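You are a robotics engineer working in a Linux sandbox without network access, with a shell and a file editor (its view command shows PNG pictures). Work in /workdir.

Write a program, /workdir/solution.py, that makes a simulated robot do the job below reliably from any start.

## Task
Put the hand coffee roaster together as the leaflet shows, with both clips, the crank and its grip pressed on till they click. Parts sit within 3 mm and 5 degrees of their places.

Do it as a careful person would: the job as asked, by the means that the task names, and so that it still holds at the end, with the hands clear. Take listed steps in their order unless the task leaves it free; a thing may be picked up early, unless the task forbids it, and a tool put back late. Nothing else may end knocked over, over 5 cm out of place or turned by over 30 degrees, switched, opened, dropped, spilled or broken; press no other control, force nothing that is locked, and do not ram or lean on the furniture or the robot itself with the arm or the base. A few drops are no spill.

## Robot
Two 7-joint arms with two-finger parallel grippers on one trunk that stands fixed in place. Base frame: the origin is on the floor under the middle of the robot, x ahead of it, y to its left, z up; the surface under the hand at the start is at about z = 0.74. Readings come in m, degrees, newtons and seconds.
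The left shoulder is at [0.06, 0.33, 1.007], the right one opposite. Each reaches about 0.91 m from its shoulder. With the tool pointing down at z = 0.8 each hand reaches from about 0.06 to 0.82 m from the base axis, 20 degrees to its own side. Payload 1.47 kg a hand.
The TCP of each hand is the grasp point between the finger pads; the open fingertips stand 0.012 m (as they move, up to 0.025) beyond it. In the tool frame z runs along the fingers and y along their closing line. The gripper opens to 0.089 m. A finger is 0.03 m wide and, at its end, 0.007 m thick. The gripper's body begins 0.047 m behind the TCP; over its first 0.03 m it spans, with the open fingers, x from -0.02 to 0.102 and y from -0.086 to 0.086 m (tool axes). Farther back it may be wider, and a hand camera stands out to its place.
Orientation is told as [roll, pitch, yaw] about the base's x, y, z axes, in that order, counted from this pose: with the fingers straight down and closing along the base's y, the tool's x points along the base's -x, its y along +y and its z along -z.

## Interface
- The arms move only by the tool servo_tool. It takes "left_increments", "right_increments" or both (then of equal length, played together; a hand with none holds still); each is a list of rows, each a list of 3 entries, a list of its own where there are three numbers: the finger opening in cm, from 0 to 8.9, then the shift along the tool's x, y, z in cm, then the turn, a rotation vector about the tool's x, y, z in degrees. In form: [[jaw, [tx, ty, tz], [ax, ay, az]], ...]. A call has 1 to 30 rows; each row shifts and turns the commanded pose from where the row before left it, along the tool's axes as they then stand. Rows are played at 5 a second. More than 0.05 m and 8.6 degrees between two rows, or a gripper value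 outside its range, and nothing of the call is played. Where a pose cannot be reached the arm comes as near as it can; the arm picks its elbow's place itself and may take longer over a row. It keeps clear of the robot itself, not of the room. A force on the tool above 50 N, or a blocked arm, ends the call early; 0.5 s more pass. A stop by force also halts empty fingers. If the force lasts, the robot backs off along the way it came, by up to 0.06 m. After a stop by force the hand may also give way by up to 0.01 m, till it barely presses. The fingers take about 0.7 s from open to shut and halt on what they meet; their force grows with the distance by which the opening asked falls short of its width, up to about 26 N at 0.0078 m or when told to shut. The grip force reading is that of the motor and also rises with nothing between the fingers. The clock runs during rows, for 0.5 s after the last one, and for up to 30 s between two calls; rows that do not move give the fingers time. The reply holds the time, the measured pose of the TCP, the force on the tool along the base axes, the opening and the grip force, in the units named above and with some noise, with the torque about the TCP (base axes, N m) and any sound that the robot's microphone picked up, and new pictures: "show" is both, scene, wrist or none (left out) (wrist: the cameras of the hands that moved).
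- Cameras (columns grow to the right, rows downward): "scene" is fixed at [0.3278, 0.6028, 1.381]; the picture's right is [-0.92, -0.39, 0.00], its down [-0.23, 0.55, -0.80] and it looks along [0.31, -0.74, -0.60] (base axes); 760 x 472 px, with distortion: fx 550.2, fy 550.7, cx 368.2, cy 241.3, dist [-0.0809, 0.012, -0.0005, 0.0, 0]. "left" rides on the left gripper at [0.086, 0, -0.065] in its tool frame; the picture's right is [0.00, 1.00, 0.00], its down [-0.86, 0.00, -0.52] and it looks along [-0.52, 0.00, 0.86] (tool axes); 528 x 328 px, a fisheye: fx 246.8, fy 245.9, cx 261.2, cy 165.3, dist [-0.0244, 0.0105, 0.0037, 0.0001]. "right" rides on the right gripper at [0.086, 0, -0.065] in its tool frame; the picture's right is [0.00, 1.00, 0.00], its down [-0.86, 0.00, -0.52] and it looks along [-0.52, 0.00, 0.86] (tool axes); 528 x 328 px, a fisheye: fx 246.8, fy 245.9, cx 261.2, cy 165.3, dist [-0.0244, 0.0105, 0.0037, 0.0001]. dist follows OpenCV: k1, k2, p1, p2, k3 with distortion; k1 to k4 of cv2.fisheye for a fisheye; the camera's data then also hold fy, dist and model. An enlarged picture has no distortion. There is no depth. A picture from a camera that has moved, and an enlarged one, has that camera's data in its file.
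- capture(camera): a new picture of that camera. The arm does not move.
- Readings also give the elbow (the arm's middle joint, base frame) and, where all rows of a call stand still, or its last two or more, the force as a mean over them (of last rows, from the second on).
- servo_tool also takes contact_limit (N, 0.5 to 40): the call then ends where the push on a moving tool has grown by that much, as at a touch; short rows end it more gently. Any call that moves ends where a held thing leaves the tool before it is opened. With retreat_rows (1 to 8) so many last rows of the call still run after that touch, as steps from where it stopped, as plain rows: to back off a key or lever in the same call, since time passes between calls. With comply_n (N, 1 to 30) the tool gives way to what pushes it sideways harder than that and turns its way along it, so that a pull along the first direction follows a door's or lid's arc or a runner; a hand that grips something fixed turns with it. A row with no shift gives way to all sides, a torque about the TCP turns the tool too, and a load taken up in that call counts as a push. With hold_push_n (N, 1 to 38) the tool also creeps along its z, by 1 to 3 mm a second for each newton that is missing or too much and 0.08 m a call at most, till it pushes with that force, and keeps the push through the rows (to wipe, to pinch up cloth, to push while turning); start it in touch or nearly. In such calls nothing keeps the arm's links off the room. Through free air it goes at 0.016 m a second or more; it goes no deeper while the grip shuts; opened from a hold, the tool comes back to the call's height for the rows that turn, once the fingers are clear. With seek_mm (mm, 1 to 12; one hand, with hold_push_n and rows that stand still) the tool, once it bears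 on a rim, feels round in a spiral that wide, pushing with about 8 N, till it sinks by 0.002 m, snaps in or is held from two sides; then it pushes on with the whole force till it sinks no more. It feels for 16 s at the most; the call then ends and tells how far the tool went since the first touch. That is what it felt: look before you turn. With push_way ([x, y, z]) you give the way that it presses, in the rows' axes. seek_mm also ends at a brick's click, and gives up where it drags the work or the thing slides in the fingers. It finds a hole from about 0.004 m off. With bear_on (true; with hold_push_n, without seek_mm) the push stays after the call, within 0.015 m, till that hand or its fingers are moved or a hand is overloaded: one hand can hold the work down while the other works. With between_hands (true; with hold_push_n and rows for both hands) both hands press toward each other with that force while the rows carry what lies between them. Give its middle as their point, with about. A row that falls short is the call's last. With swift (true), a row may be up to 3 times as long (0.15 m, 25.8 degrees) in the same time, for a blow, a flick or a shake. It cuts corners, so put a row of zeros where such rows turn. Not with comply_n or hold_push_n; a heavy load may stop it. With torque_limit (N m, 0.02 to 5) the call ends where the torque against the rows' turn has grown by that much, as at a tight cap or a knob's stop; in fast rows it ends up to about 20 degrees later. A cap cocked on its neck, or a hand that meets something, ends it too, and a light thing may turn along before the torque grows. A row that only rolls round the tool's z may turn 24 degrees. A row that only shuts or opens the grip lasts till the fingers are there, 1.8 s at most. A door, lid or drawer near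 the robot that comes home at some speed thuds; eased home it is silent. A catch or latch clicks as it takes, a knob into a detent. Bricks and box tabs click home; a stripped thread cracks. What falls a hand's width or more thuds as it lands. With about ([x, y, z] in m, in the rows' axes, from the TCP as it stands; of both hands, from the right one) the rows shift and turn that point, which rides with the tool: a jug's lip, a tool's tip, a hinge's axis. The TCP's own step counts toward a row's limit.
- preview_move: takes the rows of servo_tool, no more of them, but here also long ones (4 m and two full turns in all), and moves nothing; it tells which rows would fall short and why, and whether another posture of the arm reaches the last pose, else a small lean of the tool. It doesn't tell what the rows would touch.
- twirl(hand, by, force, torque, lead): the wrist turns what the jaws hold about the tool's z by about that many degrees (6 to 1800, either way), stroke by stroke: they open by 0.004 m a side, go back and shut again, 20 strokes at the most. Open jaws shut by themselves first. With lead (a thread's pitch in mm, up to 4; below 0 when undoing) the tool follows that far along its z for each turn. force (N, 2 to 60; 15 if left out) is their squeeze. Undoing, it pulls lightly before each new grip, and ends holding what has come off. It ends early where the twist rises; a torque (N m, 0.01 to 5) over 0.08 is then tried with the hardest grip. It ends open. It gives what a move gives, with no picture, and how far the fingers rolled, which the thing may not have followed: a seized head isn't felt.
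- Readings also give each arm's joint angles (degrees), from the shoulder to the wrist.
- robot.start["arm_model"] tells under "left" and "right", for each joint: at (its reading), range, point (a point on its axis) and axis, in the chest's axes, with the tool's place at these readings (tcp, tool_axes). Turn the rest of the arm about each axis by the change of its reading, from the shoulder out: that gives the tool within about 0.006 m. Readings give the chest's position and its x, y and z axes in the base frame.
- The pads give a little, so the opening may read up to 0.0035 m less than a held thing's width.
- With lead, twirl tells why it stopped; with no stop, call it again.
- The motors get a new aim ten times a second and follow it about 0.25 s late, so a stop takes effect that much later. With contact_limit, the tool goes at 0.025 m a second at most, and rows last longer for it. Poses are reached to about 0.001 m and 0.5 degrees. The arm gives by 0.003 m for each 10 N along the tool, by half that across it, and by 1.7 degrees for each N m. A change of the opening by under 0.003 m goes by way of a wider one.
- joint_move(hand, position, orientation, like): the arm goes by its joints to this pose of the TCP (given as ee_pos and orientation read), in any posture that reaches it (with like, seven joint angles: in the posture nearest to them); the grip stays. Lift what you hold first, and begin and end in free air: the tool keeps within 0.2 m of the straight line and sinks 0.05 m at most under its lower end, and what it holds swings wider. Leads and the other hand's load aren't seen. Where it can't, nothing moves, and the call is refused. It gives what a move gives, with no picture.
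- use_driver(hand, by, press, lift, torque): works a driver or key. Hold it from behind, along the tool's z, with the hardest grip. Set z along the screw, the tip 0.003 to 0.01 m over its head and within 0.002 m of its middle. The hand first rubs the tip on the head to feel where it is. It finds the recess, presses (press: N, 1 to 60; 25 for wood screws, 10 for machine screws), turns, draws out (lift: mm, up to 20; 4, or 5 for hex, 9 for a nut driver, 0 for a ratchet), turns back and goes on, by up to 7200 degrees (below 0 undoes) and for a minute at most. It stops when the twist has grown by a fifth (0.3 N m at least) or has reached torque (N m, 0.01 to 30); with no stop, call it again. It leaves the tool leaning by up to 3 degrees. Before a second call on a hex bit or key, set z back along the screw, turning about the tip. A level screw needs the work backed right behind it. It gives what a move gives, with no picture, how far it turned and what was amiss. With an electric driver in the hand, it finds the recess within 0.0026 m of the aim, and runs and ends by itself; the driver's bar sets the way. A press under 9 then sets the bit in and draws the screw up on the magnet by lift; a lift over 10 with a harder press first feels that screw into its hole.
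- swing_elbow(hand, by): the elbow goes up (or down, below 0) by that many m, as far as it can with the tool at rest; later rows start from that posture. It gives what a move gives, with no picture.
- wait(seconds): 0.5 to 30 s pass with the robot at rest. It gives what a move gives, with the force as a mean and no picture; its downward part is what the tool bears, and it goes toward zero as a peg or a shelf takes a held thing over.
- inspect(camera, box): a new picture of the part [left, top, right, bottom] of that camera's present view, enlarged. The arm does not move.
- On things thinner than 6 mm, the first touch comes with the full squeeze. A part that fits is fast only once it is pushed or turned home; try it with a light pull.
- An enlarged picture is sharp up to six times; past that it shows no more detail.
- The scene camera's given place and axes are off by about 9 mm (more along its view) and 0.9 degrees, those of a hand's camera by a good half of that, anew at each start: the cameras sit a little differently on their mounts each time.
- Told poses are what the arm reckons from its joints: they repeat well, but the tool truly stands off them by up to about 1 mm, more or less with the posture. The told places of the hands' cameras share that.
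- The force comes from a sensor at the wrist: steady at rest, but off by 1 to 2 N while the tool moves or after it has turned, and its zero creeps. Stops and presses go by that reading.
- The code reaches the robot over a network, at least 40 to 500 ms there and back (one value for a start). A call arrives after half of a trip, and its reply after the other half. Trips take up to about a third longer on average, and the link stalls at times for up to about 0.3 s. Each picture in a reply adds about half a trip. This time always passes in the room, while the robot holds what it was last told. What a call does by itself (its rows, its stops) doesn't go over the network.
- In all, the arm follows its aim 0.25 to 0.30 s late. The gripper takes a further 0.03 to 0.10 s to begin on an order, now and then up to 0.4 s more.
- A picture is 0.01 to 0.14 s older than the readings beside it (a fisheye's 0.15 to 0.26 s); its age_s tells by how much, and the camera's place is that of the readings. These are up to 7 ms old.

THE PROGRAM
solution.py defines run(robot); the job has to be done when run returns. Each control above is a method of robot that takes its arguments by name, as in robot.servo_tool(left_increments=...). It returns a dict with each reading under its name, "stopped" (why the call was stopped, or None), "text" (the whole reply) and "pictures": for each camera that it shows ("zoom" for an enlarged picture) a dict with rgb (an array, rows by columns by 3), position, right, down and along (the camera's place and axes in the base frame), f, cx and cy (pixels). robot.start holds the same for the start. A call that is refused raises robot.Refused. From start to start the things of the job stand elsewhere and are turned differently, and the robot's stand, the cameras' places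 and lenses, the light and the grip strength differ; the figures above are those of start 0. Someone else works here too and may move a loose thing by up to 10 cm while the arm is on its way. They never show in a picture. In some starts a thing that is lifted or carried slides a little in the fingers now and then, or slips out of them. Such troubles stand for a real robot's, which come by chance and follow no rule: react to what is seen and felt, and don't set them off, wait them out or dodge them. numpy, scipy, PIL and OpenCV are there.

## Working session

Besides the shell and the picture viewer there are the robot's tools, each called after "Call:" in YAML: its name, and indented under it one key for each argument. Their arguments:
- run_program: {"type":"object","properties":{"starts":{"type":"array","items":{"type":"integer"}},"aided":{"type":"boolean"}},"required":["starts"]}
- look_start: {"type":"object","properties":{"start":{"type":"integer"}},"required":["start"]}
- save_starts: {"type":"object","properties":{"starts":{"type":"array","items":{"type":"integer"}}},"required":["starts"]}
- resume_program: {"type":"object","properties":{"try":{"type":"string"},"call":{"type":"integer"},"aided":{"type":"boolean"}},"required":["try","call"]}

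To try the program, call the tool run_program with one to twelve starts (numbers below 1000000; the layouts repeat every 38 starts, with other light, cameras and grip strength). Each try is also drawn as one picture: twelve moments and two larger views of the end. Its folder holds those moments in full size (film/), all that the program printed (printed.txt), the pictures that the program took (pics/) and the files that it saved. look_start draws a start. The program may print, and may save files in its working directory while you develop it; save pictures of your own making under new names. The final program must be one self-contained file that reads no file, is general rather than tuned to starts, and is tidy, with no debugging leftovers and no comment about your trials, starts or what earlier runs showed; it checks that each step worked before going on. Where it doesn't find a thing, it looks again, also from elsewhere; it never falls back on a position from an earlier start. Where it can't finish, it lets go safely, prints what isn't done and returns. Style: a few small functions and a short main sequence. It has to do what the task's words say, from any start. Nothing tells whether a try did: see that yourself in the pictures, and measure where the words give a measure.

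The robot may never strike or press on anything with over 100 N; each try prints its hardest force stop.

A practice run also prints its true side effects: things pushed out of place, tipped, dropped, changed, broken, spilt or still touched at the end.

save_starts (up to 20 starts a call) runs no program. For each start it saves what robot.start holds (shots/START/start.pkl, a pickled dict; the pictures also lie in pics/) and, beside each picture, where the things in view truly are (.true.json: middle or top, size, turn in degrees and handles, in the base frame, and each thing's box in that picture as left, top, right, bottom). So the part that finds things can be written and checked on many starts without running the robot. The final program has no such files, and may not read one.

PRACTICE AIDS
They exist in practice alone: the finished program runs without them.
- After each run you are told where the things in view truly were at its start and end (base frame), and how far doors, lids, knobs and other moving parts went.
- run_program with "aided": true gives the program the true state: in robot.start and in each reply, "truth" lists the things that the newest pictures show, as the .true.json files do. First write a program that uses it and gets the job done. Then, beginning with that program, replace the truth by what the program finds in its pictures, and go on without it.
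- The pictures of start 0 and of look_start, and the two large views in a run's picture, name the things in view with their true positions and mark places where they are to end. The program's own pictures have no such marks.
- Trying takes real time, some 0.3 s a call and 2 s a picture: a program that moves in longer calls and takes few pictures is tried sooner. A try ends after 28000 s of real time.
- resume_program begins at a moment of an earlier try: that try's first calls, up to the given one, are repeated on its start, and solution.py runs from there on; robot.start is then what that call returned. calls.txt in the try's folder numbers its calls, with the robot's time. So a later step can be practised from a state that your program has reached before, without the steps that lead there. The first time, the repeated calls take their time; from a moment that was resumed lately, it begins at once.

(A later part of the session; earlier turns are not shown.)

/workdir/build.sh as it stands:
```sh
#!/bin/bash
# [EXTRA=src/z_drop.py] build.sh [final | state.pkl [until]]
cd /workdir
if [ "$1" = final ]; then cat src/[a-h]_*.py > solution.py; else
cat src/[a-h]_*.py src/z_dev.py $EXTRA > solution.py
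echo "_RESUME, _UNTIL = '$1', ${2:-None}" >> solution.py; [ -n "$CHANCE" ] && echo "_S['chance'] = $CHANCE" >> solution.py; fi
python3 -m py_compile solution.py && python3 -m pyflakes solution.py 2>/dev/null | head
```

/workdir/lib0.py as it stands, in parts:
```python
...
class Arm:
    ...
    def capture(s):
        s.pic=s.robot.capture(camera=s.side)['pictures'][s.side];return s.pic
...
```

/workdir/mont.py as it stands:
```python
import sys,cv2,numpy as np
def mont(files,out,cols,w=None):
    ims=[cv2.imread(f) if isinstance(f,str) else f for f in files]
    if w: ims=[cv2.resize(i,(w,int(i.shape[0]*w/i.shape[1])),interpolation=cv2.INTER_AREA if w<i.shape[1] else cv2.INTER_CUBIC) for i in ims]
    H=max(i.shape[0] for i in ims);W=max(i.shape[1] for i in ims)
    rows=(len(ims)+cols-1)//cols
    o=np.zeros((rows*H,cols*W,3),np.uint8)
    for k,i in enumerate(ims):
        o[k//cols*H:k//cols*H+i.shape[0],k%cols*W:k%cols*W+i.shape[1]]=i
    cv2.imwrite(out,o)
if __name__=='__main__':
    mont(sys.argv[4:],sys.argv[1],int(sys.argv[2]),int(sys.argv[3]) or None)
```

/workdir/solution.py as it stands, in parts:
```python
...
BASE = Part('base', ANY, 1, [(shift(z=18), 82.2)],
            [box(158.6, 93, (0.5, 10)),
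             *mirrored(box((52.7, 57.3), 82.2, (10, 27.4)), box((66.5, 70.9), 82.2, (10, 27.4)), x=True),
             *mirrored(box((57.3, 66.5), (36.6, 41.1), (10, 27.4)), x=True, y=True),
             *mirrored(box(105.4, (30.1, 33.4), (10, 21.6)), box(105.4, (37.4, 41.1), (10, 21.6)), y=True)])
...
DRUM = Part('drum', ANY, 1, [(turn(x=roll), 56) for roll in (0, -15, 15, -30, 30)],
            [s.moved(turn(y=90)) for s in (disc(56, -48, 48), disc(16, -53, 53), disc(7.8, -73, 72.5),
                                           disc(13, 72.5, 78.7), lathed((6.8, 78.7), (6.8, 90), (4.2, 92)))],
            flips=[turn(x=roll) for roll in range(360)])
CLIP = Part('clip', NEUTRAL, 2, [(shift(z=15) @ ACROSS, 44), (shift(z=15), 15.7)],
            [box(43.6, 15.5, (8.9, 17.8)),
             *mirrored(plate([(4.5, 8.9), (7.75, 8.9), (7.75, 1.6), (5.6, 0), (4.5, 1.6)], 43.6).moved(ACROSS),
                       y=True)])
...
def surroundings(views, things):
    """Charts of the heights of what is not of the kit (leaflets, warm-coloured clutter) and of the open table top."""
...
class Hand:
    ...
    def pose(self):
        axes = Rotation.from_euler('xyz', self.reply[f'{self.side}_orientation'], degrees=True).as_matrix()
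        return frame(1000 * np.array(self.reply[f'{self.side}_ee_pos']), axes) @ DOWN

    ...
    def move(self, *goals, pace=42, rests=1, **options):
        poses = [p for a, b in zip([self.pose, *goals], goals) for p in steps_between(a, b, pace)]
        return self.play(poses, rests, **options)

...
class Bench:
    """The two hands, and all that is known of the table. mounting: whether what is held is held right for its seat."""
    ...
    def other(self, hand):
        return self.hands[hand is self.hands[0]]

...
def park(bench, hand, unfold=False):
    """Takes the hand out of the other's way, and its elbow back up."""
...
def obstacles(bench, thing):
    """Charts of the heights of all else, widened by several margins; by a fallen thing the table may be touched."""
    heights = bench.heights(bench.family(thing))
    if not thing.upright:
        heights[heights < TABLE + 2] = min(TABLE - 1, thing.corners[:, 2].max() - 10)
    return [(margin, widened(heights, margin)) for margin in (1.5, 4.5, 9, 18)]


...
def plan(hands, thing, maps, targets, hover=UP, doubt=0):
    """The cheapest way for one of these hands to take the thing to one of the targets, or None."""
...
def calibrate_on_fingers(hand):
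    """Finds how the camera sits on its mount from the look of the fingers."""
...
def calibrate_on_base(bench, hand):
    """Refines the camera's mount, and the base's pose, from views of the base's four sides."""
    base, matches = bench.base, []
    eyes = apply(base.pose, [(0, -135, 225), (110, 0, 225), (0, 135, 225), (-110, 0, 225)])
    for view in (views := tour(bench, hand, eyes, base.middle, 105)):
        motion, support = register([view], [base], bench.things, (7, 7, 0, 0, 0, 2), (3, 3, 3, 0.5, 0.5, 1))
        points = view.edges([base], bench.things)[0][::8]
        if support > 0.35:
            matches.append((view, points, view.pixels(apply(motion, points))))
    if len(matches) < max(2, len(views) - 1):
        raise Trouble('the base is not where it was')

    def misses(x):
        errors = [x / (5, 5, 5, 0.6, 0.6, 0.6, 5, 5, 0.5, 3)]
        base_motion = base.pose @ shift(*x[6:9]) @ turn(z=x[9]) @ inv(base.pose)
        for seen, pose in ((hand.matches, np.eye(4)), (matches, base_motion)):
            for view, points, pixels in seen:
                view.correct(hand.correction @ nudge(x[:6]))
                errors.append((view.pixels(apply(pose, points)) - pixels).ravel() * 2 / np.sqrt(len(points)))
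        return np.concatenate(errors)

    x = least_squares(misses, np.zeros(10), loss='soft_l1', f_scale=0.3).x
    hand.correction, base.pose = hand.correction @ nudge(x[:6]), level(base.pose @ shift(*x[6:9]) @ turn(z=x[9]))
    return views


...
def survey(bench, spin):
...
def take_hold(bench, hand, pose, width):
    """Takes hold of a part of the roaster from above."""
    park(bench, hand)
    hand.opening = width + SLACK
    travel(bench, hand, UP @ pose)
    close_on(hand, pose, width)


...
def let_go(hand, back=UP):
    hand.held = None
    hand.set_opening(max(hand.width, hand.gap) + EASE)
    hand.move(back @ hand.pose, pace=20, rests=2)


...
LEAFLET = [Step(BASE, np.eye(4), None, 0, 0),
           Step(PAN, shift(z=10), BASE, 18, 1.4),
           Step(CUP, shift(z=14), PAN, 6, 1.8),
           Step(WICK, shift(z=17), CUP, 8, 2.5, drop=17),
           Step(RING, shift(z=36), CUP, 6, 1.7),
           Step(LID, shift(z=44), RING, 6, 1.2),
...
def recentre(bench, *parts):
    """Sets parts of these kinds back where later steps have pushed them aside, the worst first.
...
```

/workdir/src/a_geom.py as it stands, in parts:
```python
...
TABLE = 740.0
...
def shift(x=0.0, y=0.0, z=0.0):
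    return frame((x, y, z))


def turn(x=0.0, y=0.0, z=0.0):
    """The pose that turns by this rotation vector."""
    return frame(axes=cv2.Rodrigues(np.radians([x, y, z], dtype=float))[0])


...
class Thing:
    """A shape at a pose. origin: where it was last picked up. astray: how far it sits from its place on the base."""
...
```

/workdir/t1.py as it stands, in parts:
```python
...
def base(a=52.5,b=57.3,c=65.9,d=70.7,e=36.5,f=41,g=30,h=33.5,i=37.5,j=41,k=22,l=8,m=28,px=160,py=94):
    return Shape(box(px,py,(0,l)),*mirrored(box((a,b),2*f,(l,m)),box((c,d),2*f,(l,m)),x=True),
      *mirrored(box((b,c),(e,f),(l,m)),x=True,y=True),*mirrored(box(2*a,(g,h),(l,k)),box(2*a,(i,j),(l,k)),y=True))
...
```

View /tmp/a.png

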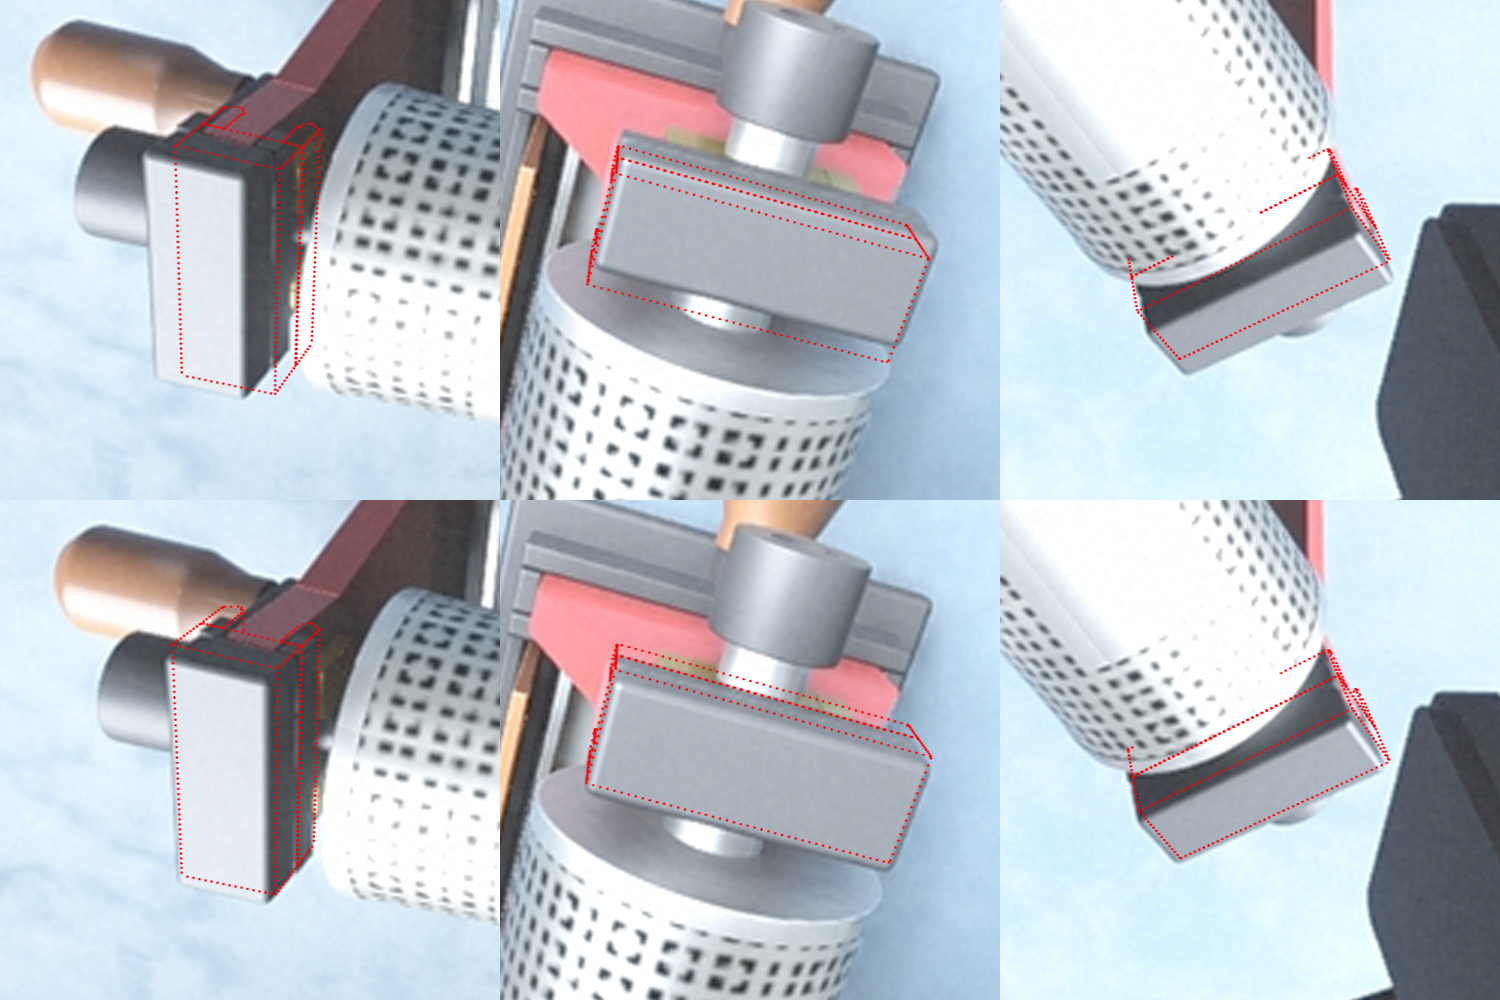

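```bash
cd /workdir && cp solution.py old/solution_022.py && cat >> solution.py <<'E'


_excess = excess
def excess(bench, views, step):
    out = _excess(bench, views, step)
    print('   ', step.part.name, step.seat[0, 3], step.thing.astray.round(2), flush=True)
    return out


def run(robot):
    robot.start.update({k: v for k, v in robot.wait(seconds=0.5).items() if k != 'pictures'})
    robot.start['pictures'] = {side: robot.capture(camera=side)['pictures'][side] for side in ('left', 'right')}
    bench = Bench(robot)
    bench.steps = [replace(step) for step in LEAFLET]
    for hand in bench.hands:
        calibrate_on_fingers(hand)
    bench.base = Thing(BASE, shift(605, -50, TABLE) @ turn(z=-90))
    for step in bench.steps:
        step.thing = bench.base if step.part is BASE else Thing(step.part, bench.base.pose @ step.seat, bench.base)
        step.done, step.tries = True, 1
        bench.things.append(step.thing)
    bench.hands[0].snaps = 4
    views = survey(bench, 160)
    bench.ground, bench.table = surroundings(views, bench.things)
    for hand in bench.hands:
        calibrate_on_base(bench, hand)
    print('as left'); recentre(bench, DRUM, CLIP)
    print([(h.snaps, h.pops) for h in bench.hands])
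    for step, way in ((bench.steps[14], 1), (bench.steps[13], -1)):
        middle = bench.base.pose @ step.seat
        chosen = plan(bench.hands, step.thing, obstacles(bench, step.thing), [middle], doubt=0)
        park(bench, bench.other(chosen.hand))
        take_hold(bench, chosen.hand, chosen.pick, chosen.width)
        chosen.hand.move(shift(*6 * way * bench.base.pose[:3, 0]) @ chosen.hand.pose, pace=1, rests=2, contact_limit=8)
        print('leaned', way, chosen.hand.side, chosen.width, chosen.hand.force)
        let_go(chosen.hand)
        recentre(bench, DRUM, CLIP)
        print([(h.snaps, h.pops) for h in bench.hands])
    for hand in bench.hands:
        park(bench, hand)
E
python3 -c "import solution"; grep -n "class Thing" -A22 src/a_geom.py
```

```text
230:class Thing:
231-    """A shape at a pose. origin: where it was last picked up. astray: how far it sits from its place on the base."""
232-    shape: Shape
233-    pose: np.ndarray
234-    holder: 'Thing' = None
235-    origin: np.ndarray = None
236-    astray: tuple = (0, 0, 0)
237-
238-    @property
239-    def middle(self):
240-        return apply(self.pose, self.shape.middle)
241-
242-    @property
243-    def corners(self):
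244-        return apply(self.pose, self.shape.corners)
245-
246-    @property
247-    def upright(self):
248-        return self.pose[2, 2] > 0.985
249-
250-    def moved(self, motion):
251-        return Thing(self.shape, motion @ self.pose, self.holder)
252-
```

Call:
resume_program:
  try: "021_start36"
  call: 641

```text
start 36: the program crashed; ended at 1477 s after 32 calls; force stops 0; side effects: none; picture: runs/022_start36/film.png
truly, at the start (base frame, m): iron roaster base middle [0.605, -0.05, 0.754], turned -90.0 degrees; chaff pan middle [0.738, -0.011, 0.751], turned -128.0 degrees; brass burner cup middle [0.579, 0.086, 0.754], turned 26.0 degrees; felt wick pad middle [0.464, 0.135, 0.748], turned -178.0 degrees; black flame ring middle [0.42, -0.074, 0.747], turned 158.0 degrees; snuffer lid middle [0.518, -0.082, 0.751], turned 178.0 degrees; copper wind shield middle [0.656, 0.173, 0.772], turned -84.0 degrees; red drum stand middle [0.732, 0.18, 0.802], turned -84.0 degrees; brass bearing block middle [0.469, -0.294, 0.748], turned -109.0 degrees; copper wind shield middle [0.694, 0.176, 0.772], turned -84.0 degrees; red drum stand middle [0.77, 0.184, 0.802], turned -84.0 degrees; brass bearing block middle [0.526, -0.168, 0.748], turned 19.0 degrees; pierced steel drum middle [0.786, -0.224, 0.773], turned 180.0 degrees; black keeper clip middle [0.616, -0.211, 0.749], turned -65.0 degrees; black keeper clip middle [0.677, -0.175, 0.749], turned 49.0 degrees; roaster crank middle [0.535, -0.25, 0.753], turned -20.0 degrees
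truly, at the end (base frame, m): iron roaster base middle [0.605, -0.05, 0.754], turned -90.0 degrees; chaff pan middle [0.605, -0.049, 0.761], turned -90.0 degrees; brass burner cup middle [0.605, -0.05, 0.768], turned -79.0 degrees; black flame ring middle [0.606, -0.049, 0.783], turned 144.0 degrees; snuffer lid middle [0.606, -0.049, 0.794], turned 179.0 degrees; copper wind shield middle [0.641, -0.051, 0.776], turned -90.0 degrees; red drum stand middle [0.605, 0.014, 0.806], turned -180.0 degrees; brass bearing block middle [0.606, 0.017, 0.846], turned 0.0 degrees; copper wind shield middle [0.569, -0.05, 0.776], turned -90.0 degrees; red drum stand middle [0.606, -0.112, 0.806], turned -180.0 degrees; brass bearing block middle [0.606, -0.112, 0.846], turned 0.0 degrees; pierced steel drum middle [0.606, -0.059, 0.847], turned 180.0 degrees; black keeper clip middle [0.605, 0.017, 0.863], turned 180.0 degrees; black keeper clip middle [0.606, -0.112, 0.863], turned 0.0 degrees; roaster crank middle [0.606, -0.142, 0.829], turned 124.0 degrees; wooden crank grip middle [0.606, -0.154, 0.809], turned 180.0 degrees
Traceback (most recent call last):
  File "solution.py", line 2077, in run
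    calibrate_on_base(bench, hand)
    ~~~~~~~~~~~~~~~~~^^^^^^^^^^^^^
  File "solution.py", line 1378, in calibrate_on_base
    raise Trouble('the base is not where it was')
<run_path>.Trouble: the base is not where it was
```

```bash
cd /workdir; export OMP_NUM_THREADS=1 OPENBLAS_NUM_THREADS=1; for s in 61 66 32 33 34 35 36 37 69 67 59 44; do echo $s $(ls -lt --time-style=+%H:%M runs/021_start$s/pics | awk 'NR==2{a=$6} END{print $6, a}') $(date -r runs/021_start$s/film.png +%H:%M); done; cat runs/022_start36/calls.txt | tail -34 | tr '\n' ';'; python3 - <<'E'
import glob,cv2
from mont import mont
ps=sorted(glob.glob('runs/022_start36/pics/*_zoom.png'),key=lambda p:int(p.split('/')[-1].split('_')[0]))
print(len(ps),ps[-1]); mont(ps[-16:],'/tmp/a.png',4,330)
E
```

```text
61 00:00 00:00 00:00
66 00:00 00:00 00:00
32 00:00 00:00 00:00
33 00:00 00:00 00:00
34 00:00 00:00 00:00
35 00:00 00:00 00:00
36 00:00 00:00 00:00
37 00:00 00:00 00:00
69 00:00 00:00 00:00
67 00:00 00:00 00:00
59 00:00 00:00 00:00
44 00:00 00:00 00:00
640 1410.6 s inspect;641 1416.1 s servo_tool;642 1417.2 s wait;643 1417.3 s capture;644 1417.4 s capture;645 1418.7 s servo_tool;646 1418.8 s inspect;647 1420.4 s servo_tool;648 1420.5 s inspect;649 1424.1 s servo_tool;650 1424.2 s inspect;651 1425.7 s servo_tool;652 1425.8 s inspect;653 1434.7 s servo_tool;654 1438.4 s servo_tool;655 1438.5 s inspect;656 1441.7 s servo_tool;657 1441.9 s inspect;658 1444.5 s servo_tool;659 1448.9 s servo_tool;660 1450.8 s joint_move;661 1455.3 s servo_tool;662 1455.4 s inspect;663 1458.6 s servo_tool;664 1458.7 s inspect;665 1463.7 s servo_tool;666 1467.6 s servo_tool;667 1467.7 s inspect;668 1470.8 s servo_tool;669 1470.9 s inspect;670 1473.5 s servo_tool;671 1473.6 s inspect;672 1476.8 s servo_tool;673 1476.9 s inspect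;12 runs/022_start36/pics/730_zoom.png
```

View /tmp/a.png

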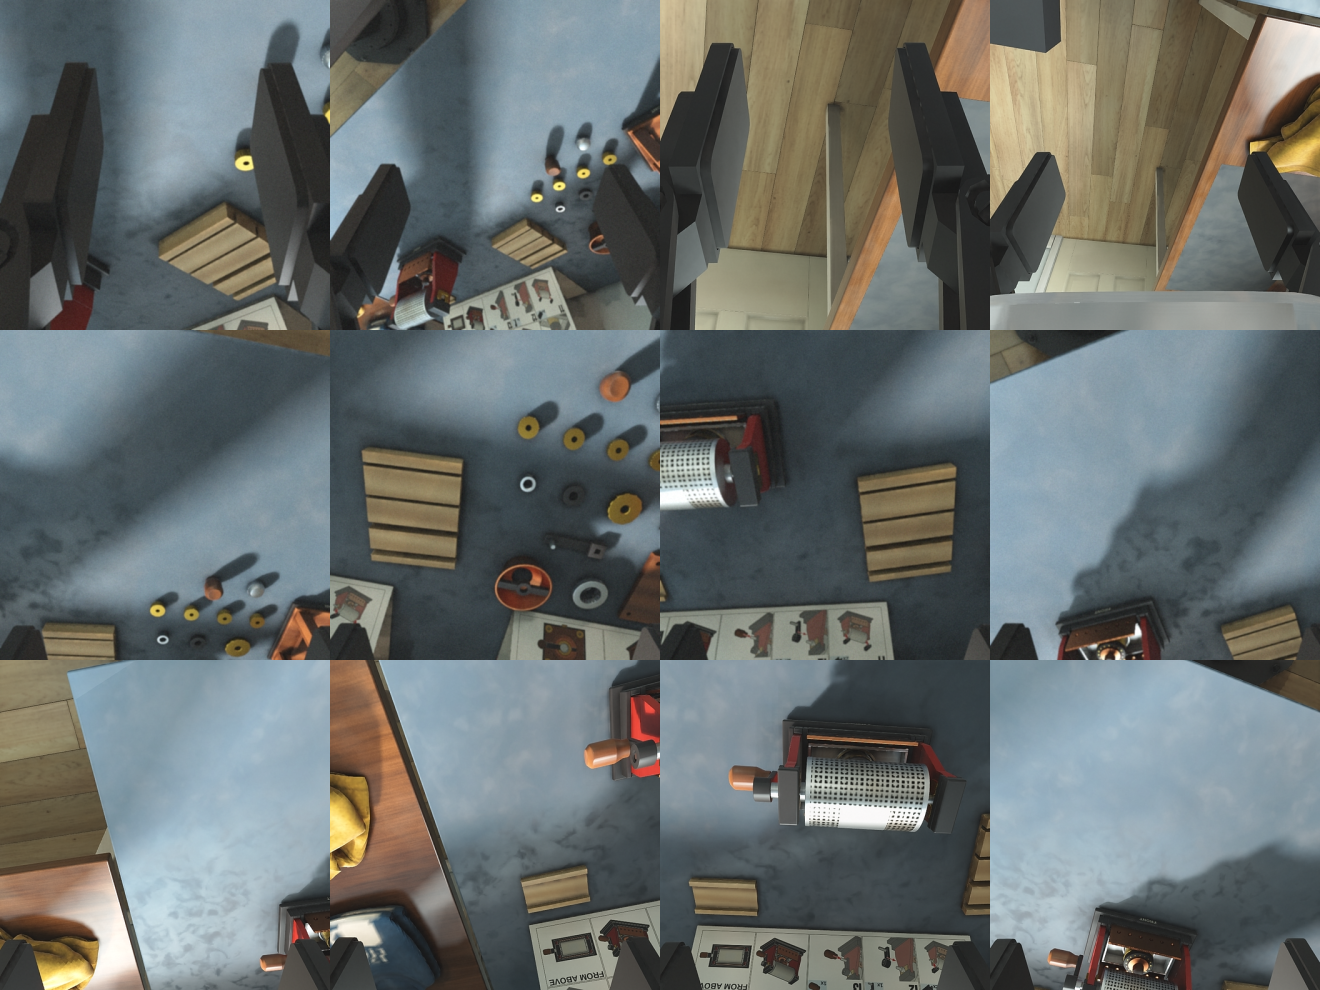

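```bash
cd /workdir && python3 - <<'E'
s=open('solution.py').read()
s=s.replace("[(0, -135, 225), (110, 0, 225), (0, 135, 225), (-110, 0, 225)]","[(0, -135, 280), (140, 0, 280), (0, 135, 280), (-140, 0, 280)]")
s=s.replace("""    views = survey(bench, 160)
    bench.ground, bench.table = surroundings(views, bench.things)
    for hand in bench.hands:
        calibrate_on_base(bench, hand)
""","""    for hand in bench.hands:
        try:
            calibrate_on_base(bench, hand)
        except Trouble as t:
            print(hand.side, t)
""")
s=s.replace("((bench.steps[14], 1), (bench.steps[13], -1))","((bench.steps[14], 1),)")
open('solution.py','w').write(s)
E
diff solution.py old/solution_022.py | head -20; python3 -c "import solution"
```

```text
1371c1371
<     eyes = apply(base.pose, [(0, -135, 280), (140, 0, 280), (0, 135, 280), (-140, 0, 280)])
---
>     eyes = apply(base.pose, [(0, -135, 225), (110, 0, 225), (0, 135, 225), (-110, 0, 225)])
2052,2092d2051
< 
< 
< _excess = excess
< def excess(bench, views, step):
<     out = _excess(bench, views, step)
<     print('   ', step.part.name, step.seat[0, 3], step.thing.astray.round(2), flush=True)
<     return out
< 
< 
< def run(robot):
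<     robot.start.update({k: v for k, v in robot.wait(seconds=0.5).items() if k != 'pictures'})
<     robot.start['pictures'] = {side: robot.capture(camera=side)['pictures'][side] for side in ('left', 'right')}
<     bench = Bench(robot)
<     bench.steps = [replace(step) for step in LEAFLET]
<     for hand in bench.hands:
```

Call:
resume_program:
  try: "021_start36"
  call: 641

```text
start 36: the program ran to its end; ended at 1654 s after 105 calls; force stops 0; side effects: none; picture: runs/023_start36/film.png
truly, at the start (base frame, m): iron roaster base middle [0.605, -0.05, 0.754], turned -90.0 degrees; chaff pan middle [0.738, -0.011, 0.751], turned -128.0 degrees; brass burner cup middle [0.579, 0.086, 0.754], turned 26.0 degrees; felt wick pad middle [0.464, 0.135, 0.748], turned -178.0 degrees; black flame ring middle [0.42, -0.074, 0.747], turned 158.0 degrees; snuffer lid middle [0.518, -0.082, 0.751], turned 178.0 degrees; copper wind shield middle [0.656, 0.173, 0.772], turned -84.0 degrees; red drum stand middle [0.732, 0.18, 0.802], turned -84.0 degrees; brass bearing block middle [0.469, -0.294, 0.748], turned -109.0 degrees; copper wind shield middle [0.694, 0.176, 0.772], turned -84.0 degrees; red drum stand middle [0.77, 0.184, 0.802], turned -84.0 degrees; brass bearing block middle [0.526, -0.168, 0.748], turned 19.0 degrees; pierced steel drum middle [0.786, -0.224, 0.773], turned 180.0 degrees; black keeper clip middle [0.616, -0.211, 0.749], turned -65.0 degrees; black keeper clip middle [0.677, -0.175, 0.749], turned 49.0 degrees; roaster crank middle [0.535, -0.25, 0.753], turned -20.0 degrees
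truly, at the end (base frame, m): iron roaster base middle [0.605, -0.05, 0.754], turned -90.0 degrees; chaff pan middle [0.605, -0.049, 0.761], turned -90.0 degrees; brass burner cup middle [0.605, -0.05, 0.768], turned -79.0 degrees; black flame ring middle [0.606, -0.049, 0.783], turned 144.0 degrees; snuffer lid middle [0.606, -0.049, 0.794], turned 179.0 degrees; red drum stand middle [0.605, 0.012, 0.806], turned -180.0 degrees; brass bearing block middle [0.605, 0.012, 0.846], turned 0.0 degrees; copper wind shield middle [0.569, -0.05, 0.776], turned -90.0 degrees; red drum stand middle [0.606, -0.111, 0.806], turned -180.0 degrees; brass bearing block middle [0.605, -0.111, 0.846], turned 0.0 degrees; pierced steel drum middle [0.605, -0.058, 0.847], turned -180.0 degrees; black keeper clip middle [0.605, 0.012, 0.863], turned 180.0 degrees; black keeper clip middle [0.606, -0.111, 0.863], turned 0.0 degrees; roaster crank middle [0.605, -0.141, 0.829], turned 167.0 degrees; wooden crank grip middle [0.605, -0.153, 0.809], turned -180.0 degrees; wooden crank knob middle [0.528, 0.36, 0.756], turned -90.0 degrees
as left
    drum 0.0 [0.27 0.   0.  ]
    clip -62.0 [0.   4.95 0.  ]
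    clip 62.0 [ 0.   -0.08  0.  ]
    drum 0.0 [0.67 0.   0.  ]
    clip -62.0 [ 0.    0.22 -0.  ]
    clip 62.0 [ 0.   -0.33 -0.  ]
[(4, 0), (0, 0)]
leaned 1 right 44.0 [-0.4  2.9 -0.1]
    drum 0.0 [0.79 0.   0.  ]
    clip -62.0 [0.  4.4 0. ]
    clip 62.0 [ 0.  -1.2 -0. ]
    drum 0.0 [3.41 0.   0.  ]
    clip -62.0 [-0.    0.37 -0.  ]
    clip 62.0 [ 0.   -4.48 -0.  ]
    drum 0.0 [ 0.08 -0.    0.  ]
    clip -62.0 [-0.   -0.62  0.  ]
    clip 62.0 [0.   0.51 0.  ]
[(4, 0), (0, 0)]
```

```bash
cd /workdir && ./build.sh final && cmp solution.py old/solution_022.py && python3 lint.py && awk 'length>120' solution.py | wc -l && tail -18 solution.py && diff old/solution_021.py solution.py | wc -l; mkdir -p old/src_024 && cp src/*.py old/src_024/
```

```text
unused imports []
attrs never read set()
0


def run(robot):
    bench = Bench(robot)
    bench.steps = [replace(step) for step in LEAFLET]
    try:
        for hand in bench.hands:
            hand.unfold(hand.spun(shift(310, 420 * hand.sign, 1000) @ DOWN, -120 * hand.sign))
            calibrate_on_fingers(hand)
        take_stock(bench)
        allot(bench)
        assemble(bench)
    except Trouble as trouble:
        print(f'Stopped, as {trouble}. Not done:', ', '.join(step.part.name for step in bench.steps if not step.done))
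    with suppress(Trouble):
        free_hands(bench)
        for hand in bench.hands:
            park(bench, hand)
61
```

Call:
run_program:
  starts: [72,99,74,48,53,41]
  aided: false

```text
start 72: the program ran to its end; ended at 1435 s after 613 calls; force stops 0; side effects: none; picture: runs/024_start72/film.png
truly, at the start (base frame, m): iron roaster base middle [0.601, -0.048, 0.754], turned -104.0 degrees; chaff pan middle [0.474, -0.02, 0.751], turned 108.0 degrees; brass burner cup middle [0.344, 0.053, 0.754], turned 135.0 degrees; felt wick pad middle [0.457, 0.213, 0.748], turned 81.0 degrees; black flame ring middle [0.444, 0.099, 0.747], turned 73.0 degrees; snuffer lid middle [0.707, -0.027, 0.751], turned 56.0 degrees; copper wind shield middle [0.628, 0.165, 0.772], turned -67.0 degrees; red drum stand middle [0.699, 0.194, 0.802], turned -67.0 degrees; brass bearing block middle [0.399, -0.31, 0.748], turned -16.0 degrees; copper wind shield middle [0.664, 0.18, 0.772], turned -67.0 degrees; red drum stand middle [0.734, 0.209, 0.802], turned -67.0 degrees; brass bearing block middle [0.564, -0.269, 0.748], turned 57.0 degrees; pierced steel drum middle [0.737, -0.157, 0.773], turned 178.0 degrees; black keeper clip middle [0.326, -0.18, 0.749], turned 180.0 degrees; black keeper clip middle [0.507, -0.185, 0.749], turned -122.0 degrees; roaster crank middle [0.423, -0.169, 0.753], turned 59.0 degrees
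truly, at the end (base frame, m): iron roaster base middle [0.601, -0.048, 0.754], turned -104.0 degrees; chaff pan middle [0.601, -0.049, 0.761], turned 76.0 degrees; brass burner cup middle [0.601, -0.048, 0.768], turned -41.0 degrees; felt wick pad middle [0.6, -0.048, 0.766], turned 66.0 degrees; black flame ring middle [0.601, -0.047, 0.783], turned 59.0 degrees; copper wind shield middle [0.636, -0.057, 0.776], turned -104.0 degrees; red drum stand middle [0.617, 0.012, 0.806], turned -14.0 degrees; brass bearing block middle [0.616, 0.012, 0.846], turned -14.0 degrees; copper wind shield middle [0.568, -0.04, 0.776], turned -104.0 degrees; red drum stand middle [0.587, -0.109, 0.806], turned 166.0 degrees; brass bearing block middle [0.586, -0.108, 0.846], turned -14.0 degrees; pierced steel drum middle [0.599, -0.058, 0.847], turned 166.0 degrees; black keeper clip middle [0.617, 0.012, 0.863], turned 167.0 degrees; black keeper clip middle [0.587, -0.109, 0.863], turned -14.0 degrees; roaster crank middle [0.579, -0.138, 0.829], turned 161.0 degrees; wooden crank grip middle [0.576, -0.15, 0.809], turned 166.0 degrees
Trying again, as the fingers hold 0 mm instead of 44 mm.

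start 99: the program ran to its end; ended at 1696 s after 725 calls; force stops 0; side effects: none; picture: runs/024_start99/film.png
truly, at the start (base frame, m): iron roaster base middle [0.477, -0.111, 0.754], turned -65.0 degrees; chaff pan middle [0.632, -0.105, 0.751], turned 144.0 degrees; brass burner cup middle [0.419, 0.173, 0.754], turned 178.0 degrees; felt wick pad middle [0.605, 0.004, 0.748], turned -104.0 degrees; black flame ring middle [0.505, 0.176, 0.747], turned 114.0 degrees; snuffer lid middle [0.356, -0.071, 0.751], turned -166.0 degrees; copper wind shield middle [0.633, 0.109, 0.772], turned -95.0 degrees; red drum stand middle [0.708, 0.102, 0.802], turned -95.0 degrees; brass bearing block middle [0.54, -0.235, 0.748], turned 99.0 degrees; copper wind shield middle [0.671, 0.105, 0.772], turned -95.0 degrees; red drum stand middle [0.746, 0.098, 0.802], turned -95.0 degrees; brass bearing block middle [0.494, -0.278, 0.748], turned -159.0 degrees; pierced steel drum middle [0.711, -0.318, 0.773], turned 167.0 degrees; black keeper clip middle [0.671, -0.006, 0.749], turned 84.0 degrees; black keeper clip middle [0.627, -0.204, 0.749], turned 84.0 degrees; roaster crank middle [0.45, -0.356, 0.753], turned 23.0 degrees
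truly, at the end (base frame, m): iron roaster base middle [0.48, 0.019, 0.754], turned -100.0 degrees; chaff pan middle [0.479, 0.02, 0.761], turned -100.0 degrees; brass burner cup middle [0.479, 0.02, 0.768], turned 78.0 degrees; felt wick pad middle [0.481, 0.019, 0.766], turned -116.0 degrees; black flame ring middle [0.48, 0.02, 0.783], turned 89.0 degrees; snuffer lid middle [0.48, 0.019, 0.794], turned -145.0 degrees; copper wind shield middle [0.515, 0.013, 0.776], turned -100.0 degrees; red drum stand middle [0.49, 0.08, 0.806], turned 170.0 degrees; brass bearing block middle [0.47, -0.042, 0.846], turned 171.0 degrees; copper wind shield middle [0.445, 0.025, 0.776], turned -99.0 degrees; red drum stand middle [0.47, -0.042, 0.806], turned 170.0 degrees; brass bearing block middle [0.49, 0.081, 0.846], turned 170.0 degrees; pierced steel drum middle [0.479, 0.01, 0.847], turned 171.0 degrees; black keeper clip middle [0.47, -0.042, 0.863], turned 171.0 degrees; black keeper clip middle [0.49, 0.08, 0.863], turned 170.0 degrees; roaster crank middle [0.465, -0.072, 0.829], turned -9.0 degrees

start 74: the program ran to its end; ended at 1455 s after 612 calls; force stops 0; side effects: none; picture: runs/024_start74/film.png
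truly, at the start (base frame, m): iron roaster base middle [0.605, -0.05, 0.754], turned -90.0 degrees; chaff pan middle [0.738, -0.011, 0.751], turned -128.0 degrees; brass burner cup middle [0.579, 0.086, 0.754], turned 26.0 degrees; felt wick pad middle [0.464, 0.135, 0.748], turned -178.0 degrees; black flame ring middle [0.42, -0.074, 0.747], turned 158.0 degrees; snuffer lid middle [0.518, -0.082, 0.751], turned 178.0 degrees; copper wind shield middle [0.656, 0.173, 0.772], turned -84.0 degrees; red drum stand middle [0.732, 0.18, 0.802], turned -84.0 degrees; brass bearing block middle [0.469, -0.294, 0.748], turned -109.0 degrees; copper wind shield middle [0.694, 0.176, 0.772], turned -84.0 degrees; red drum stand middle [0.77, 0.184, 0.802], turned -84.0 degrees; brass bearing block middle [0.526, -0.168, 0.748], turned 19.0 degrees; pierced steel drum middle [0.786, -0.224, 0.773], turned 180.0 degrees; black keeper clip middle [0.616, -0.211, 0.749], turned -65.0 degrees; black keeper clip middle [0.677, -0.175, 0.749], turned 49.0 degrees; roaster crank middle [0.535, -0.25, 0.753], turned -20.0 degrees
truly, at the end (base frame, m): iron roaster base middle [0.605, -0.05, 0.754], turned -90.0 degrees; chaff pan middle [0.605, -0.05, 0.761], turned -90.0 degrees; brass burner cup middle [0.605, -0.05, 0.768], turned -79.0 degrees; felt wick pad middle [0.604, -0.049, 0.766], turned 168.0 degrees; black flame ring middle [0.606, -0.05, 0.783], turned 143.0 degrees; snuffer lid middle [0.606, -0.05, 0.794], turned 177.0 degrees; copper wind shield middle [0.641, -0.05, 0.776], turned -90.0 degrees; red drum stand middle [0.605, 0.012, 0.806], turned 180.0 degrees; brass bearing block middle [0.606, 0.013, 0.846], turned 0.0 degrees; copper wind shield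 middle [0.569, -0.05, 0.776], turned -90.0 degrees; red drum stand middle [0.605, -0.112, 0.806], turned -180.0 degrees; brass bearing block middle [0.605, -0.112, 0.846], turned 0.0 degrees; pierced steel drum middle [0.606, -0.059, 0.847], turned 180.0 degrees; black keeper clip middle [0.605, 0.012, 0.863], turned -180.0 degrees; black keeper clip middle [0.605, -0.112, 0.863], turned 0.0 degrees; roaster crank middle [0.605, -0.141, 0.829], turned 179.0 degrees
Trying again, as the drum has slipped out of the fingers.

start 48: the program ran to its end; ended at 2032 s after 788 calls; force stops 0; side effects: none; picture: runs/024_start48/film.png
truly, at the start (base frame, m): iron roaster base middle [0.561, -0.066, 0.754], turned -96.0 degrees; chaff pan middle [0.664, -0.037, 0.751], turned -91.0 degrees; brass burner cup middle [0.397, 0.053, 0.754], turned -112.0 degrees; felt wick pad middle [0.437, -0.107, 0.748], turned -173.0 degrees; black flame ring middle [0.447, -0.042, 0.747], turned -15.0 degrees; snuffer lid middle [0.837, 0.206, 0.751], turned -153.0 degrees; copper wind shield middle [0.555, 0.186, 0.772], turned -100.0 degrees; red drum stand middle [0.629, 0.173, 0.802], turned -100.0 degrees; brass bearing block middle [0.681, 0.046, 0.748], turned 95.0 degrees; copper wind shield middle [0.592, 0.179, 0.772], turned -100.0 degrees; red drum stand middle [0.667, 0.166, 0.802], turned -100.0 degrees; brass bearing block middle [0.529, -0.217, 0.748], turned 177.0 degrees; pierced steel drum middle [0.73, -0.219, 0.773], turned 180.0 degrees; black keeper clip middle [0.641, -0.181, 0.749], turned -178.0 degrees; black keeper clip middle [0.446, -0.294, 0.749], turned 164.0 degrees; roaster crank middle [0.735, 0.042, 0.753], turned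 124.0 degrees
truly, at the end (base frame, m): iron roaster base middle [0.561, -0.066, 0.754], turned -96.0 degrees; chaff pan middle [0.561, -0.065, 0.761], turned -96.0 degrees; brass burner cup middle [0.561, -0.065, 0.768], turned -73.0 degrees; felt wick pad middle [0.561, -0.065, 0.766], turned -177.0 degrees; black flame ring middle [0.561, -0.065, 0.783], turned -21.0 degrees; snuffer lid middle [0.561, -0.065, 0.794], turned 138.0 degrees; copper wind shield middle [0.596, -0.07, 0.776], turned -96.0 degrees; red drum stand middle [0.567, -0.004, 0.806], turned 174.0 degrees; brass bearing block middle [0.554, -0.127, 0.846], turned -6.0 degrees; copper wind shield middle [0.526, -0.062, 0.776], turned -96.0 degrees; red drum stand middle [0.554, -0.127, 0.806], turned -6.0 degrees; brass bearing block middle [0.567, -0.004, 0.846], turned 174.0 degrees; pierced steel drum middle [0.56, -0.074, 0.847], turned 174.0 degrees; black keeper clip middle [0.554, -0.127, 0.863], turned 174.0 degrees; black keeper clip middle [0.567, -0.004, 0.863], turned 174.0 degrees; roaster crank middle [0.55, -0.157, 0.829], turned 174.0 degrees
Trying again, as the grip is not where it was.

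start 53: the program ran to its end; ended at 1920 s after 750 calls; force stops 0; side effects: none; picture: runs/024_start53/film.png
truly, at the start (base frame, m): iron roaster base middle [0.544, -0.221, 0.754], turned -93.0 degrees; chaff pan middle [0.597, -0.054, 0.751], turned -84.0 degrees; brass burner cup middle [0.495, 0.162, 0.754], turned 130.0 degrees; felt wick pad middle [0.706, -0.123, 0.748], turned 55.0 degrees; black flame ring middle [0.363, 0.015, 0.747], turned -7.0 degrees; snuffer lid middle [0.515, 0.082, 0.751], turned -102.0 degrees; copper wind shield middle [0.625, 0.101, 0.772], turned -85.0 degrees; red drum stand middle [0.701, 0.107, 0.802], turned -85.0 degrees; brass bearing block middle [0.648, -0.256, 0.748], turned 175.0 degrees; copper wind shield middle [0.663, 0.104, 0.772], turned -85.0 degrees; red drum stand middle [0.739, 0.11, 0.802], turned -85.0 degrees; brass bearing block middle [0.414, -0.209, 0.748], turned -74.0 degrees; pierced steel drum middle [0.739, -0.293, 0.773], turned 177.0 degrees; black keeper clip middle [0.596, -0.35, 0.749], turned -96.0 degrees; black keeper clip middle [0.657, -0.189, 0.749], turned -172.0 degrees; roaster crank middle [0.447, -0.308, 0.753], turned -31.0 degrees
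truly, at the end (base frame, m): iron roaster base middle [0.441, -0.04, 0.754], turned -100.0 degrees; chaff pan middle [0.44, -0.04, 0.761], turned -100.0 degrees; brass burner cup middle [0.44, -0.039, 0.768], turned 60.0 degrees; black flame ring middle [0.441, -0.039, 0.783], turned -17.0 degrees; snuffer lid middle [0.441, -0.039, 0.794], turned -111.0 degrees; copper wind shield middle [0.476, -0.046, 0.776], turned -100.0 degrees; red drum stand middle [0.451, 0.021, 0.806], turned 170.0 degrees; brass bearing block middle [0.429, -0.101, 0.846], turned 170.0 degrees; copper wind shield middle [0.405, -0.034, 0.776], turned -100.0 degrees; red drum stand middle [0.429, -0.101, 0.806], turned -10.0 degrees; brass bearing block middle [0.451, 0.022, 0.846], turned -10.0 degrees; pierced steel drum middle [0.438, -0.048, 0.847], turned 170.0 degrees; black keeper clip middle [0.451, 0.021, 0.863], turned -10.0 degrees; black keeper clip middle [0.429, -0.101, 0.863], turned 170.0 degrees; roaster crank middle [0.424, -0.129, 0.829], turned -9.0 degrees; wooden crank grip middle [0.423, -0.141, 0.809], turned -10.0 degrees
Trying again, as the stand has slipped out of the fingers.
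Trying again, as the bearing block has slipped out of the fingers.
Trying again, as the fingers hold 0 mm instead of 15 mm.

start 41: the program ran to its end; ended at 1570 s after 666 calls; force stops 0; side effects: none; picture: runs/024_start41/film.png
truly, at the start (base frame, m): iron roaster base middle [0.498, 0.005, 0.754], turned -177.0 degrees; chaff pan middle [0.66, 0.028, 0.751], turned -88.0 degrees; brass burner cup middle [0.374, 0.339, 0.754], turned -169.0 degrees; felt wick pad middle [0.354, 0.211, 0.748], turned -124.0 degrees; black flame ring middle [0.447, 0.146, 0.747], turned 125.0 degrees; snuffer lid middle [0.724, 0.15, 0.751], turned 171.0 degrees; copper wind shield middle [0.623, 0.287, 0.772], turned -98.0 degrees; red drum stand middle [0.698, 0.276, 0.802], turned -98.0 degrees; brass bearing block middle [0.457, -0.1, 0.748], turned 52.0 degrees; copper wind shield middle [0.661, 0.281, 0.772], turned -98.0 degrees; red drum stand middle [0.736, 0.27, 0.802], turned -98.0 degrees; brass bearing block middle [0.581, 0.09, 0.748], turned -73.0 degrees; pierced steel drum middle [0.711, -0.178, 0.773], turned -175.0 degrees; black keeper clip middle [0.561, -0.211, 0.749], turned -22.0 degrees; black keeper clip middle [0.465, -0.163, 0.749], turned -41.0 degrees; roaster crank middle [0.564, -0.08, 0.753], turned 169.0 degrees
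truly, at the end (base frame, m): iron roaster base middle [0.471, 0.02, 0.754], turned -90.0 degrees; chaff pan middle [0.471, 0.02, 0.761], turned -90.0 degrees; brass burner cup middle [0.471, 0.019, 0.768], turned -124.0 degrees; felt wick pad middle [0.47, 0.019, 0.766], turned -141.0 degrees; black flame ring middle [0.471, 0.019, 0.783], turned 106.0 degrees; snuffer lid middle [0.471, 0.02, 0.794], turned 156.0 degrees; copper wind shield middle [0.506, 0.02, 0.776], turned -90.0 degrees; red drum stand middle [0.471, 0.081, 0.806], turned 180.0 degrees; brass bearing block middle [0.471, 0.082, 0.846], turned 0.0 degrees; copper wind shield middle [0.435, 0.019, 0.776], turned -90.0 degrees; red drum stand middle [0.47, -0.042, 0.806], turned 0.0 degrees; brass bearing block middle [0.47, -0.042, 0.846], turned 0.0 degrees; pierced steel drum middle [0.471, 0.011, 0.847], turned 180.0 degrees; black keeper clip middle [0.47, -0.042, 0.863], turned -1.0 degrees; black keeper clip middle [0.471, 0.081, 0.863], turned 180.0 degrees; roaster crank middle [0.47, -0.072, 0.829], turned 179.0 degrees
Trying again, as the bearing block has slipped out of the fingers.
```

```bash
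cd /workdir && cat > t92.py <<'E'
import numpy as np,re
D={
72:(-104,'601 -48;pan 601 -49 761;cup 601 -48 768;wick 600 -48 766;ring 601 -47 783;shield 636 -57 776;stand 617 12 806;bearing 616 12 846;shield 568 -40 776;stand 587 -109 806;bearing 586 -108 846;drum 599 -58 847;clip 617 12 863;clip 587 -109 863;crank 579 -138 829;grip 576 -150 809'),
99:(-100,'480 19;pan 479 20 761;cup 479 20 768;wick 481 19 766;ring 480 20 783;lid 480 19 794;shield 515 13 776;stand 490 80 806;bearing 470 -42 846;shield 445 25 776;stand 470 -42 806;bearing 490 81 846;drum 479 10 847;clip 470 -42 863;clip 490 80 863;crank 465 -72 829'),
74:(-90,'605 -50;pan 605 -50 761;cup 605 -50 768;wick 604 -49 766;ring 606 -50 783;lid 606 -50 794;shield 641 -50 776;stand 605 12 806;bearing 606 13 846;shield 569 -50 776;stand 605 -112 806;bearing 605 -112 846;drum 606 -59 847;clip 605 12 863;clip 605 -112 863;crank 605 -141 829'),
48:(-96,'561 -66;pan 561 -65 761;cup 561 -65 768;wick 561 -65 766;ring 561 -65 783;lid 561 -65 794;shield 596 -70 776;stand 567 -4 806;bearing 554 -127 846;shield 526 -62 776;stand 554 -127 806;bearing 567 -4 846;drum 560 -74 847;clip 554 -127 863;clip 567 -4 863;crank 550 -157 829'),
53:(-100,'441 -40;pan 440 -40 761;cup 440 -39 768;ring 441 -39 783;lid 441 -39 794;shield 476 -46 776;stand 451 21 806;bearing 429 -101 846;shield 405 -34 776;stand 429 -101 806;bearing 451 22 846;drum 438 -48 847;clip 451 21 863;clip 429 -101 863;crank 424 -129 829;grip 423 -141 809'),
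41:(-90,'471 20;pan 471 20 761;cup 471 19 768;wick 470 19 766;ring 471 19 783;lid 471 20 794;shield 506 20 776;stand 471 81 806;bearing 471 82 846;shield 435 19 776;stand 470 -42 806;bearing 470 -42 846;drum 471 11 847;clip 470 -42 863;clip 471 81 863;crank 470 -72 829')}
nom=dict(pan=(0,0,761),cup=(0,0,768),wick=(0,0,766),ring=(0,0,783),lid=(0,0,794),shield=(0,35.4,776),stand=(62,0,806),bearing=(62,0,846),drum=(8.7,0,847),clip=(62,0,863),crank=(91.2,0,829),grip=(103.3,0,809))
for s,(yaw,t) in D.items():
    b,*ps=t.split(';'); b=np.array(b.split(),float); c,sn=np.cos(np.radians(yaw)),np.sin(np.radians(yaw)); out=[]
    for q in ps:
        n,*p=q.split(); p=np.array(p,float); d=p[:2]-b; l=np.array([c*d[0]+sn*d[1],-sn*d[0]+c*d[1],p[2]])
        ms=([1,1,1],) if n in('drum','crank','grip') else ([1,1,1],[-1,-1,1])
        out.append((round(float(min(np.linalg.norm(l-np.array(nom[n])*m) for m in ms)),1),n))
    print(s,sorted(out,reverse=True)[:3])
E
python3 t92.py; python3 - <<'E'
import glob,cv2
from mont import mont
def ps(s): return sorted(glob.glob(f'runs/024_start{s}/pics/*_zoom.png'),key=lambda p:int(p.split('/')[-1].split('_')[0]))
def lab(p,s,w):
    im=cv2.imread(p); im=cv2.resize(im,(w,w),interpolation=cv2.INTER_AREA)
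    cv2.putText(im,f'{s} '+p.split("/")[-1].split('_')[0],(5,22),0,0.6,(0,255,255),2); return im
mont([lab(p,s,320) for s in (72,99,74,48,53,41) for p in ps(s)[-3:]],'/tmp/e1.png',6)
mont([lab(p,53,200) for p in ps(53)[45:105]],'/tmp/e2.png',10)
E
cmp solution.py runs/024_start41/solution.py && echo same; grep -n "open(\|pickle\|truth\|_log" solution.py | head; grep -n "#" solution.py | grep -v -- "-----"
```

```text
72 [(1.8, 'grip'), (1.6, 'drum'), (1.5, 'shield')]
99 [(1.5, 'crank'), (1.4, 'pan'), (1.4, 'cup')]
74 [(1.4, 'wick'), (1.4, 'bearing'), (1.0, 'ring')]
48 [(1.5, 'crank'), (1.0, 'wick'), (1.0, 'ring')]
53 [(1.6, 'drum'), (1.4, 'cup'), (1.4, 'crank')]
41 [(1.4, 'wick'), (1.3, 'crank'), (1.2, 'shield')]
same
275:# Colours: by how much, at least and at most, a part is warmer (red over blue) than the table around it.
1148:# By how much the fingers are wider than a part when they come and when they go, and how far they may spring open.
1714:# Along which of its axes a seated part can be pushed aside (a clip, as its stand leans), and how far it may stay so.
```

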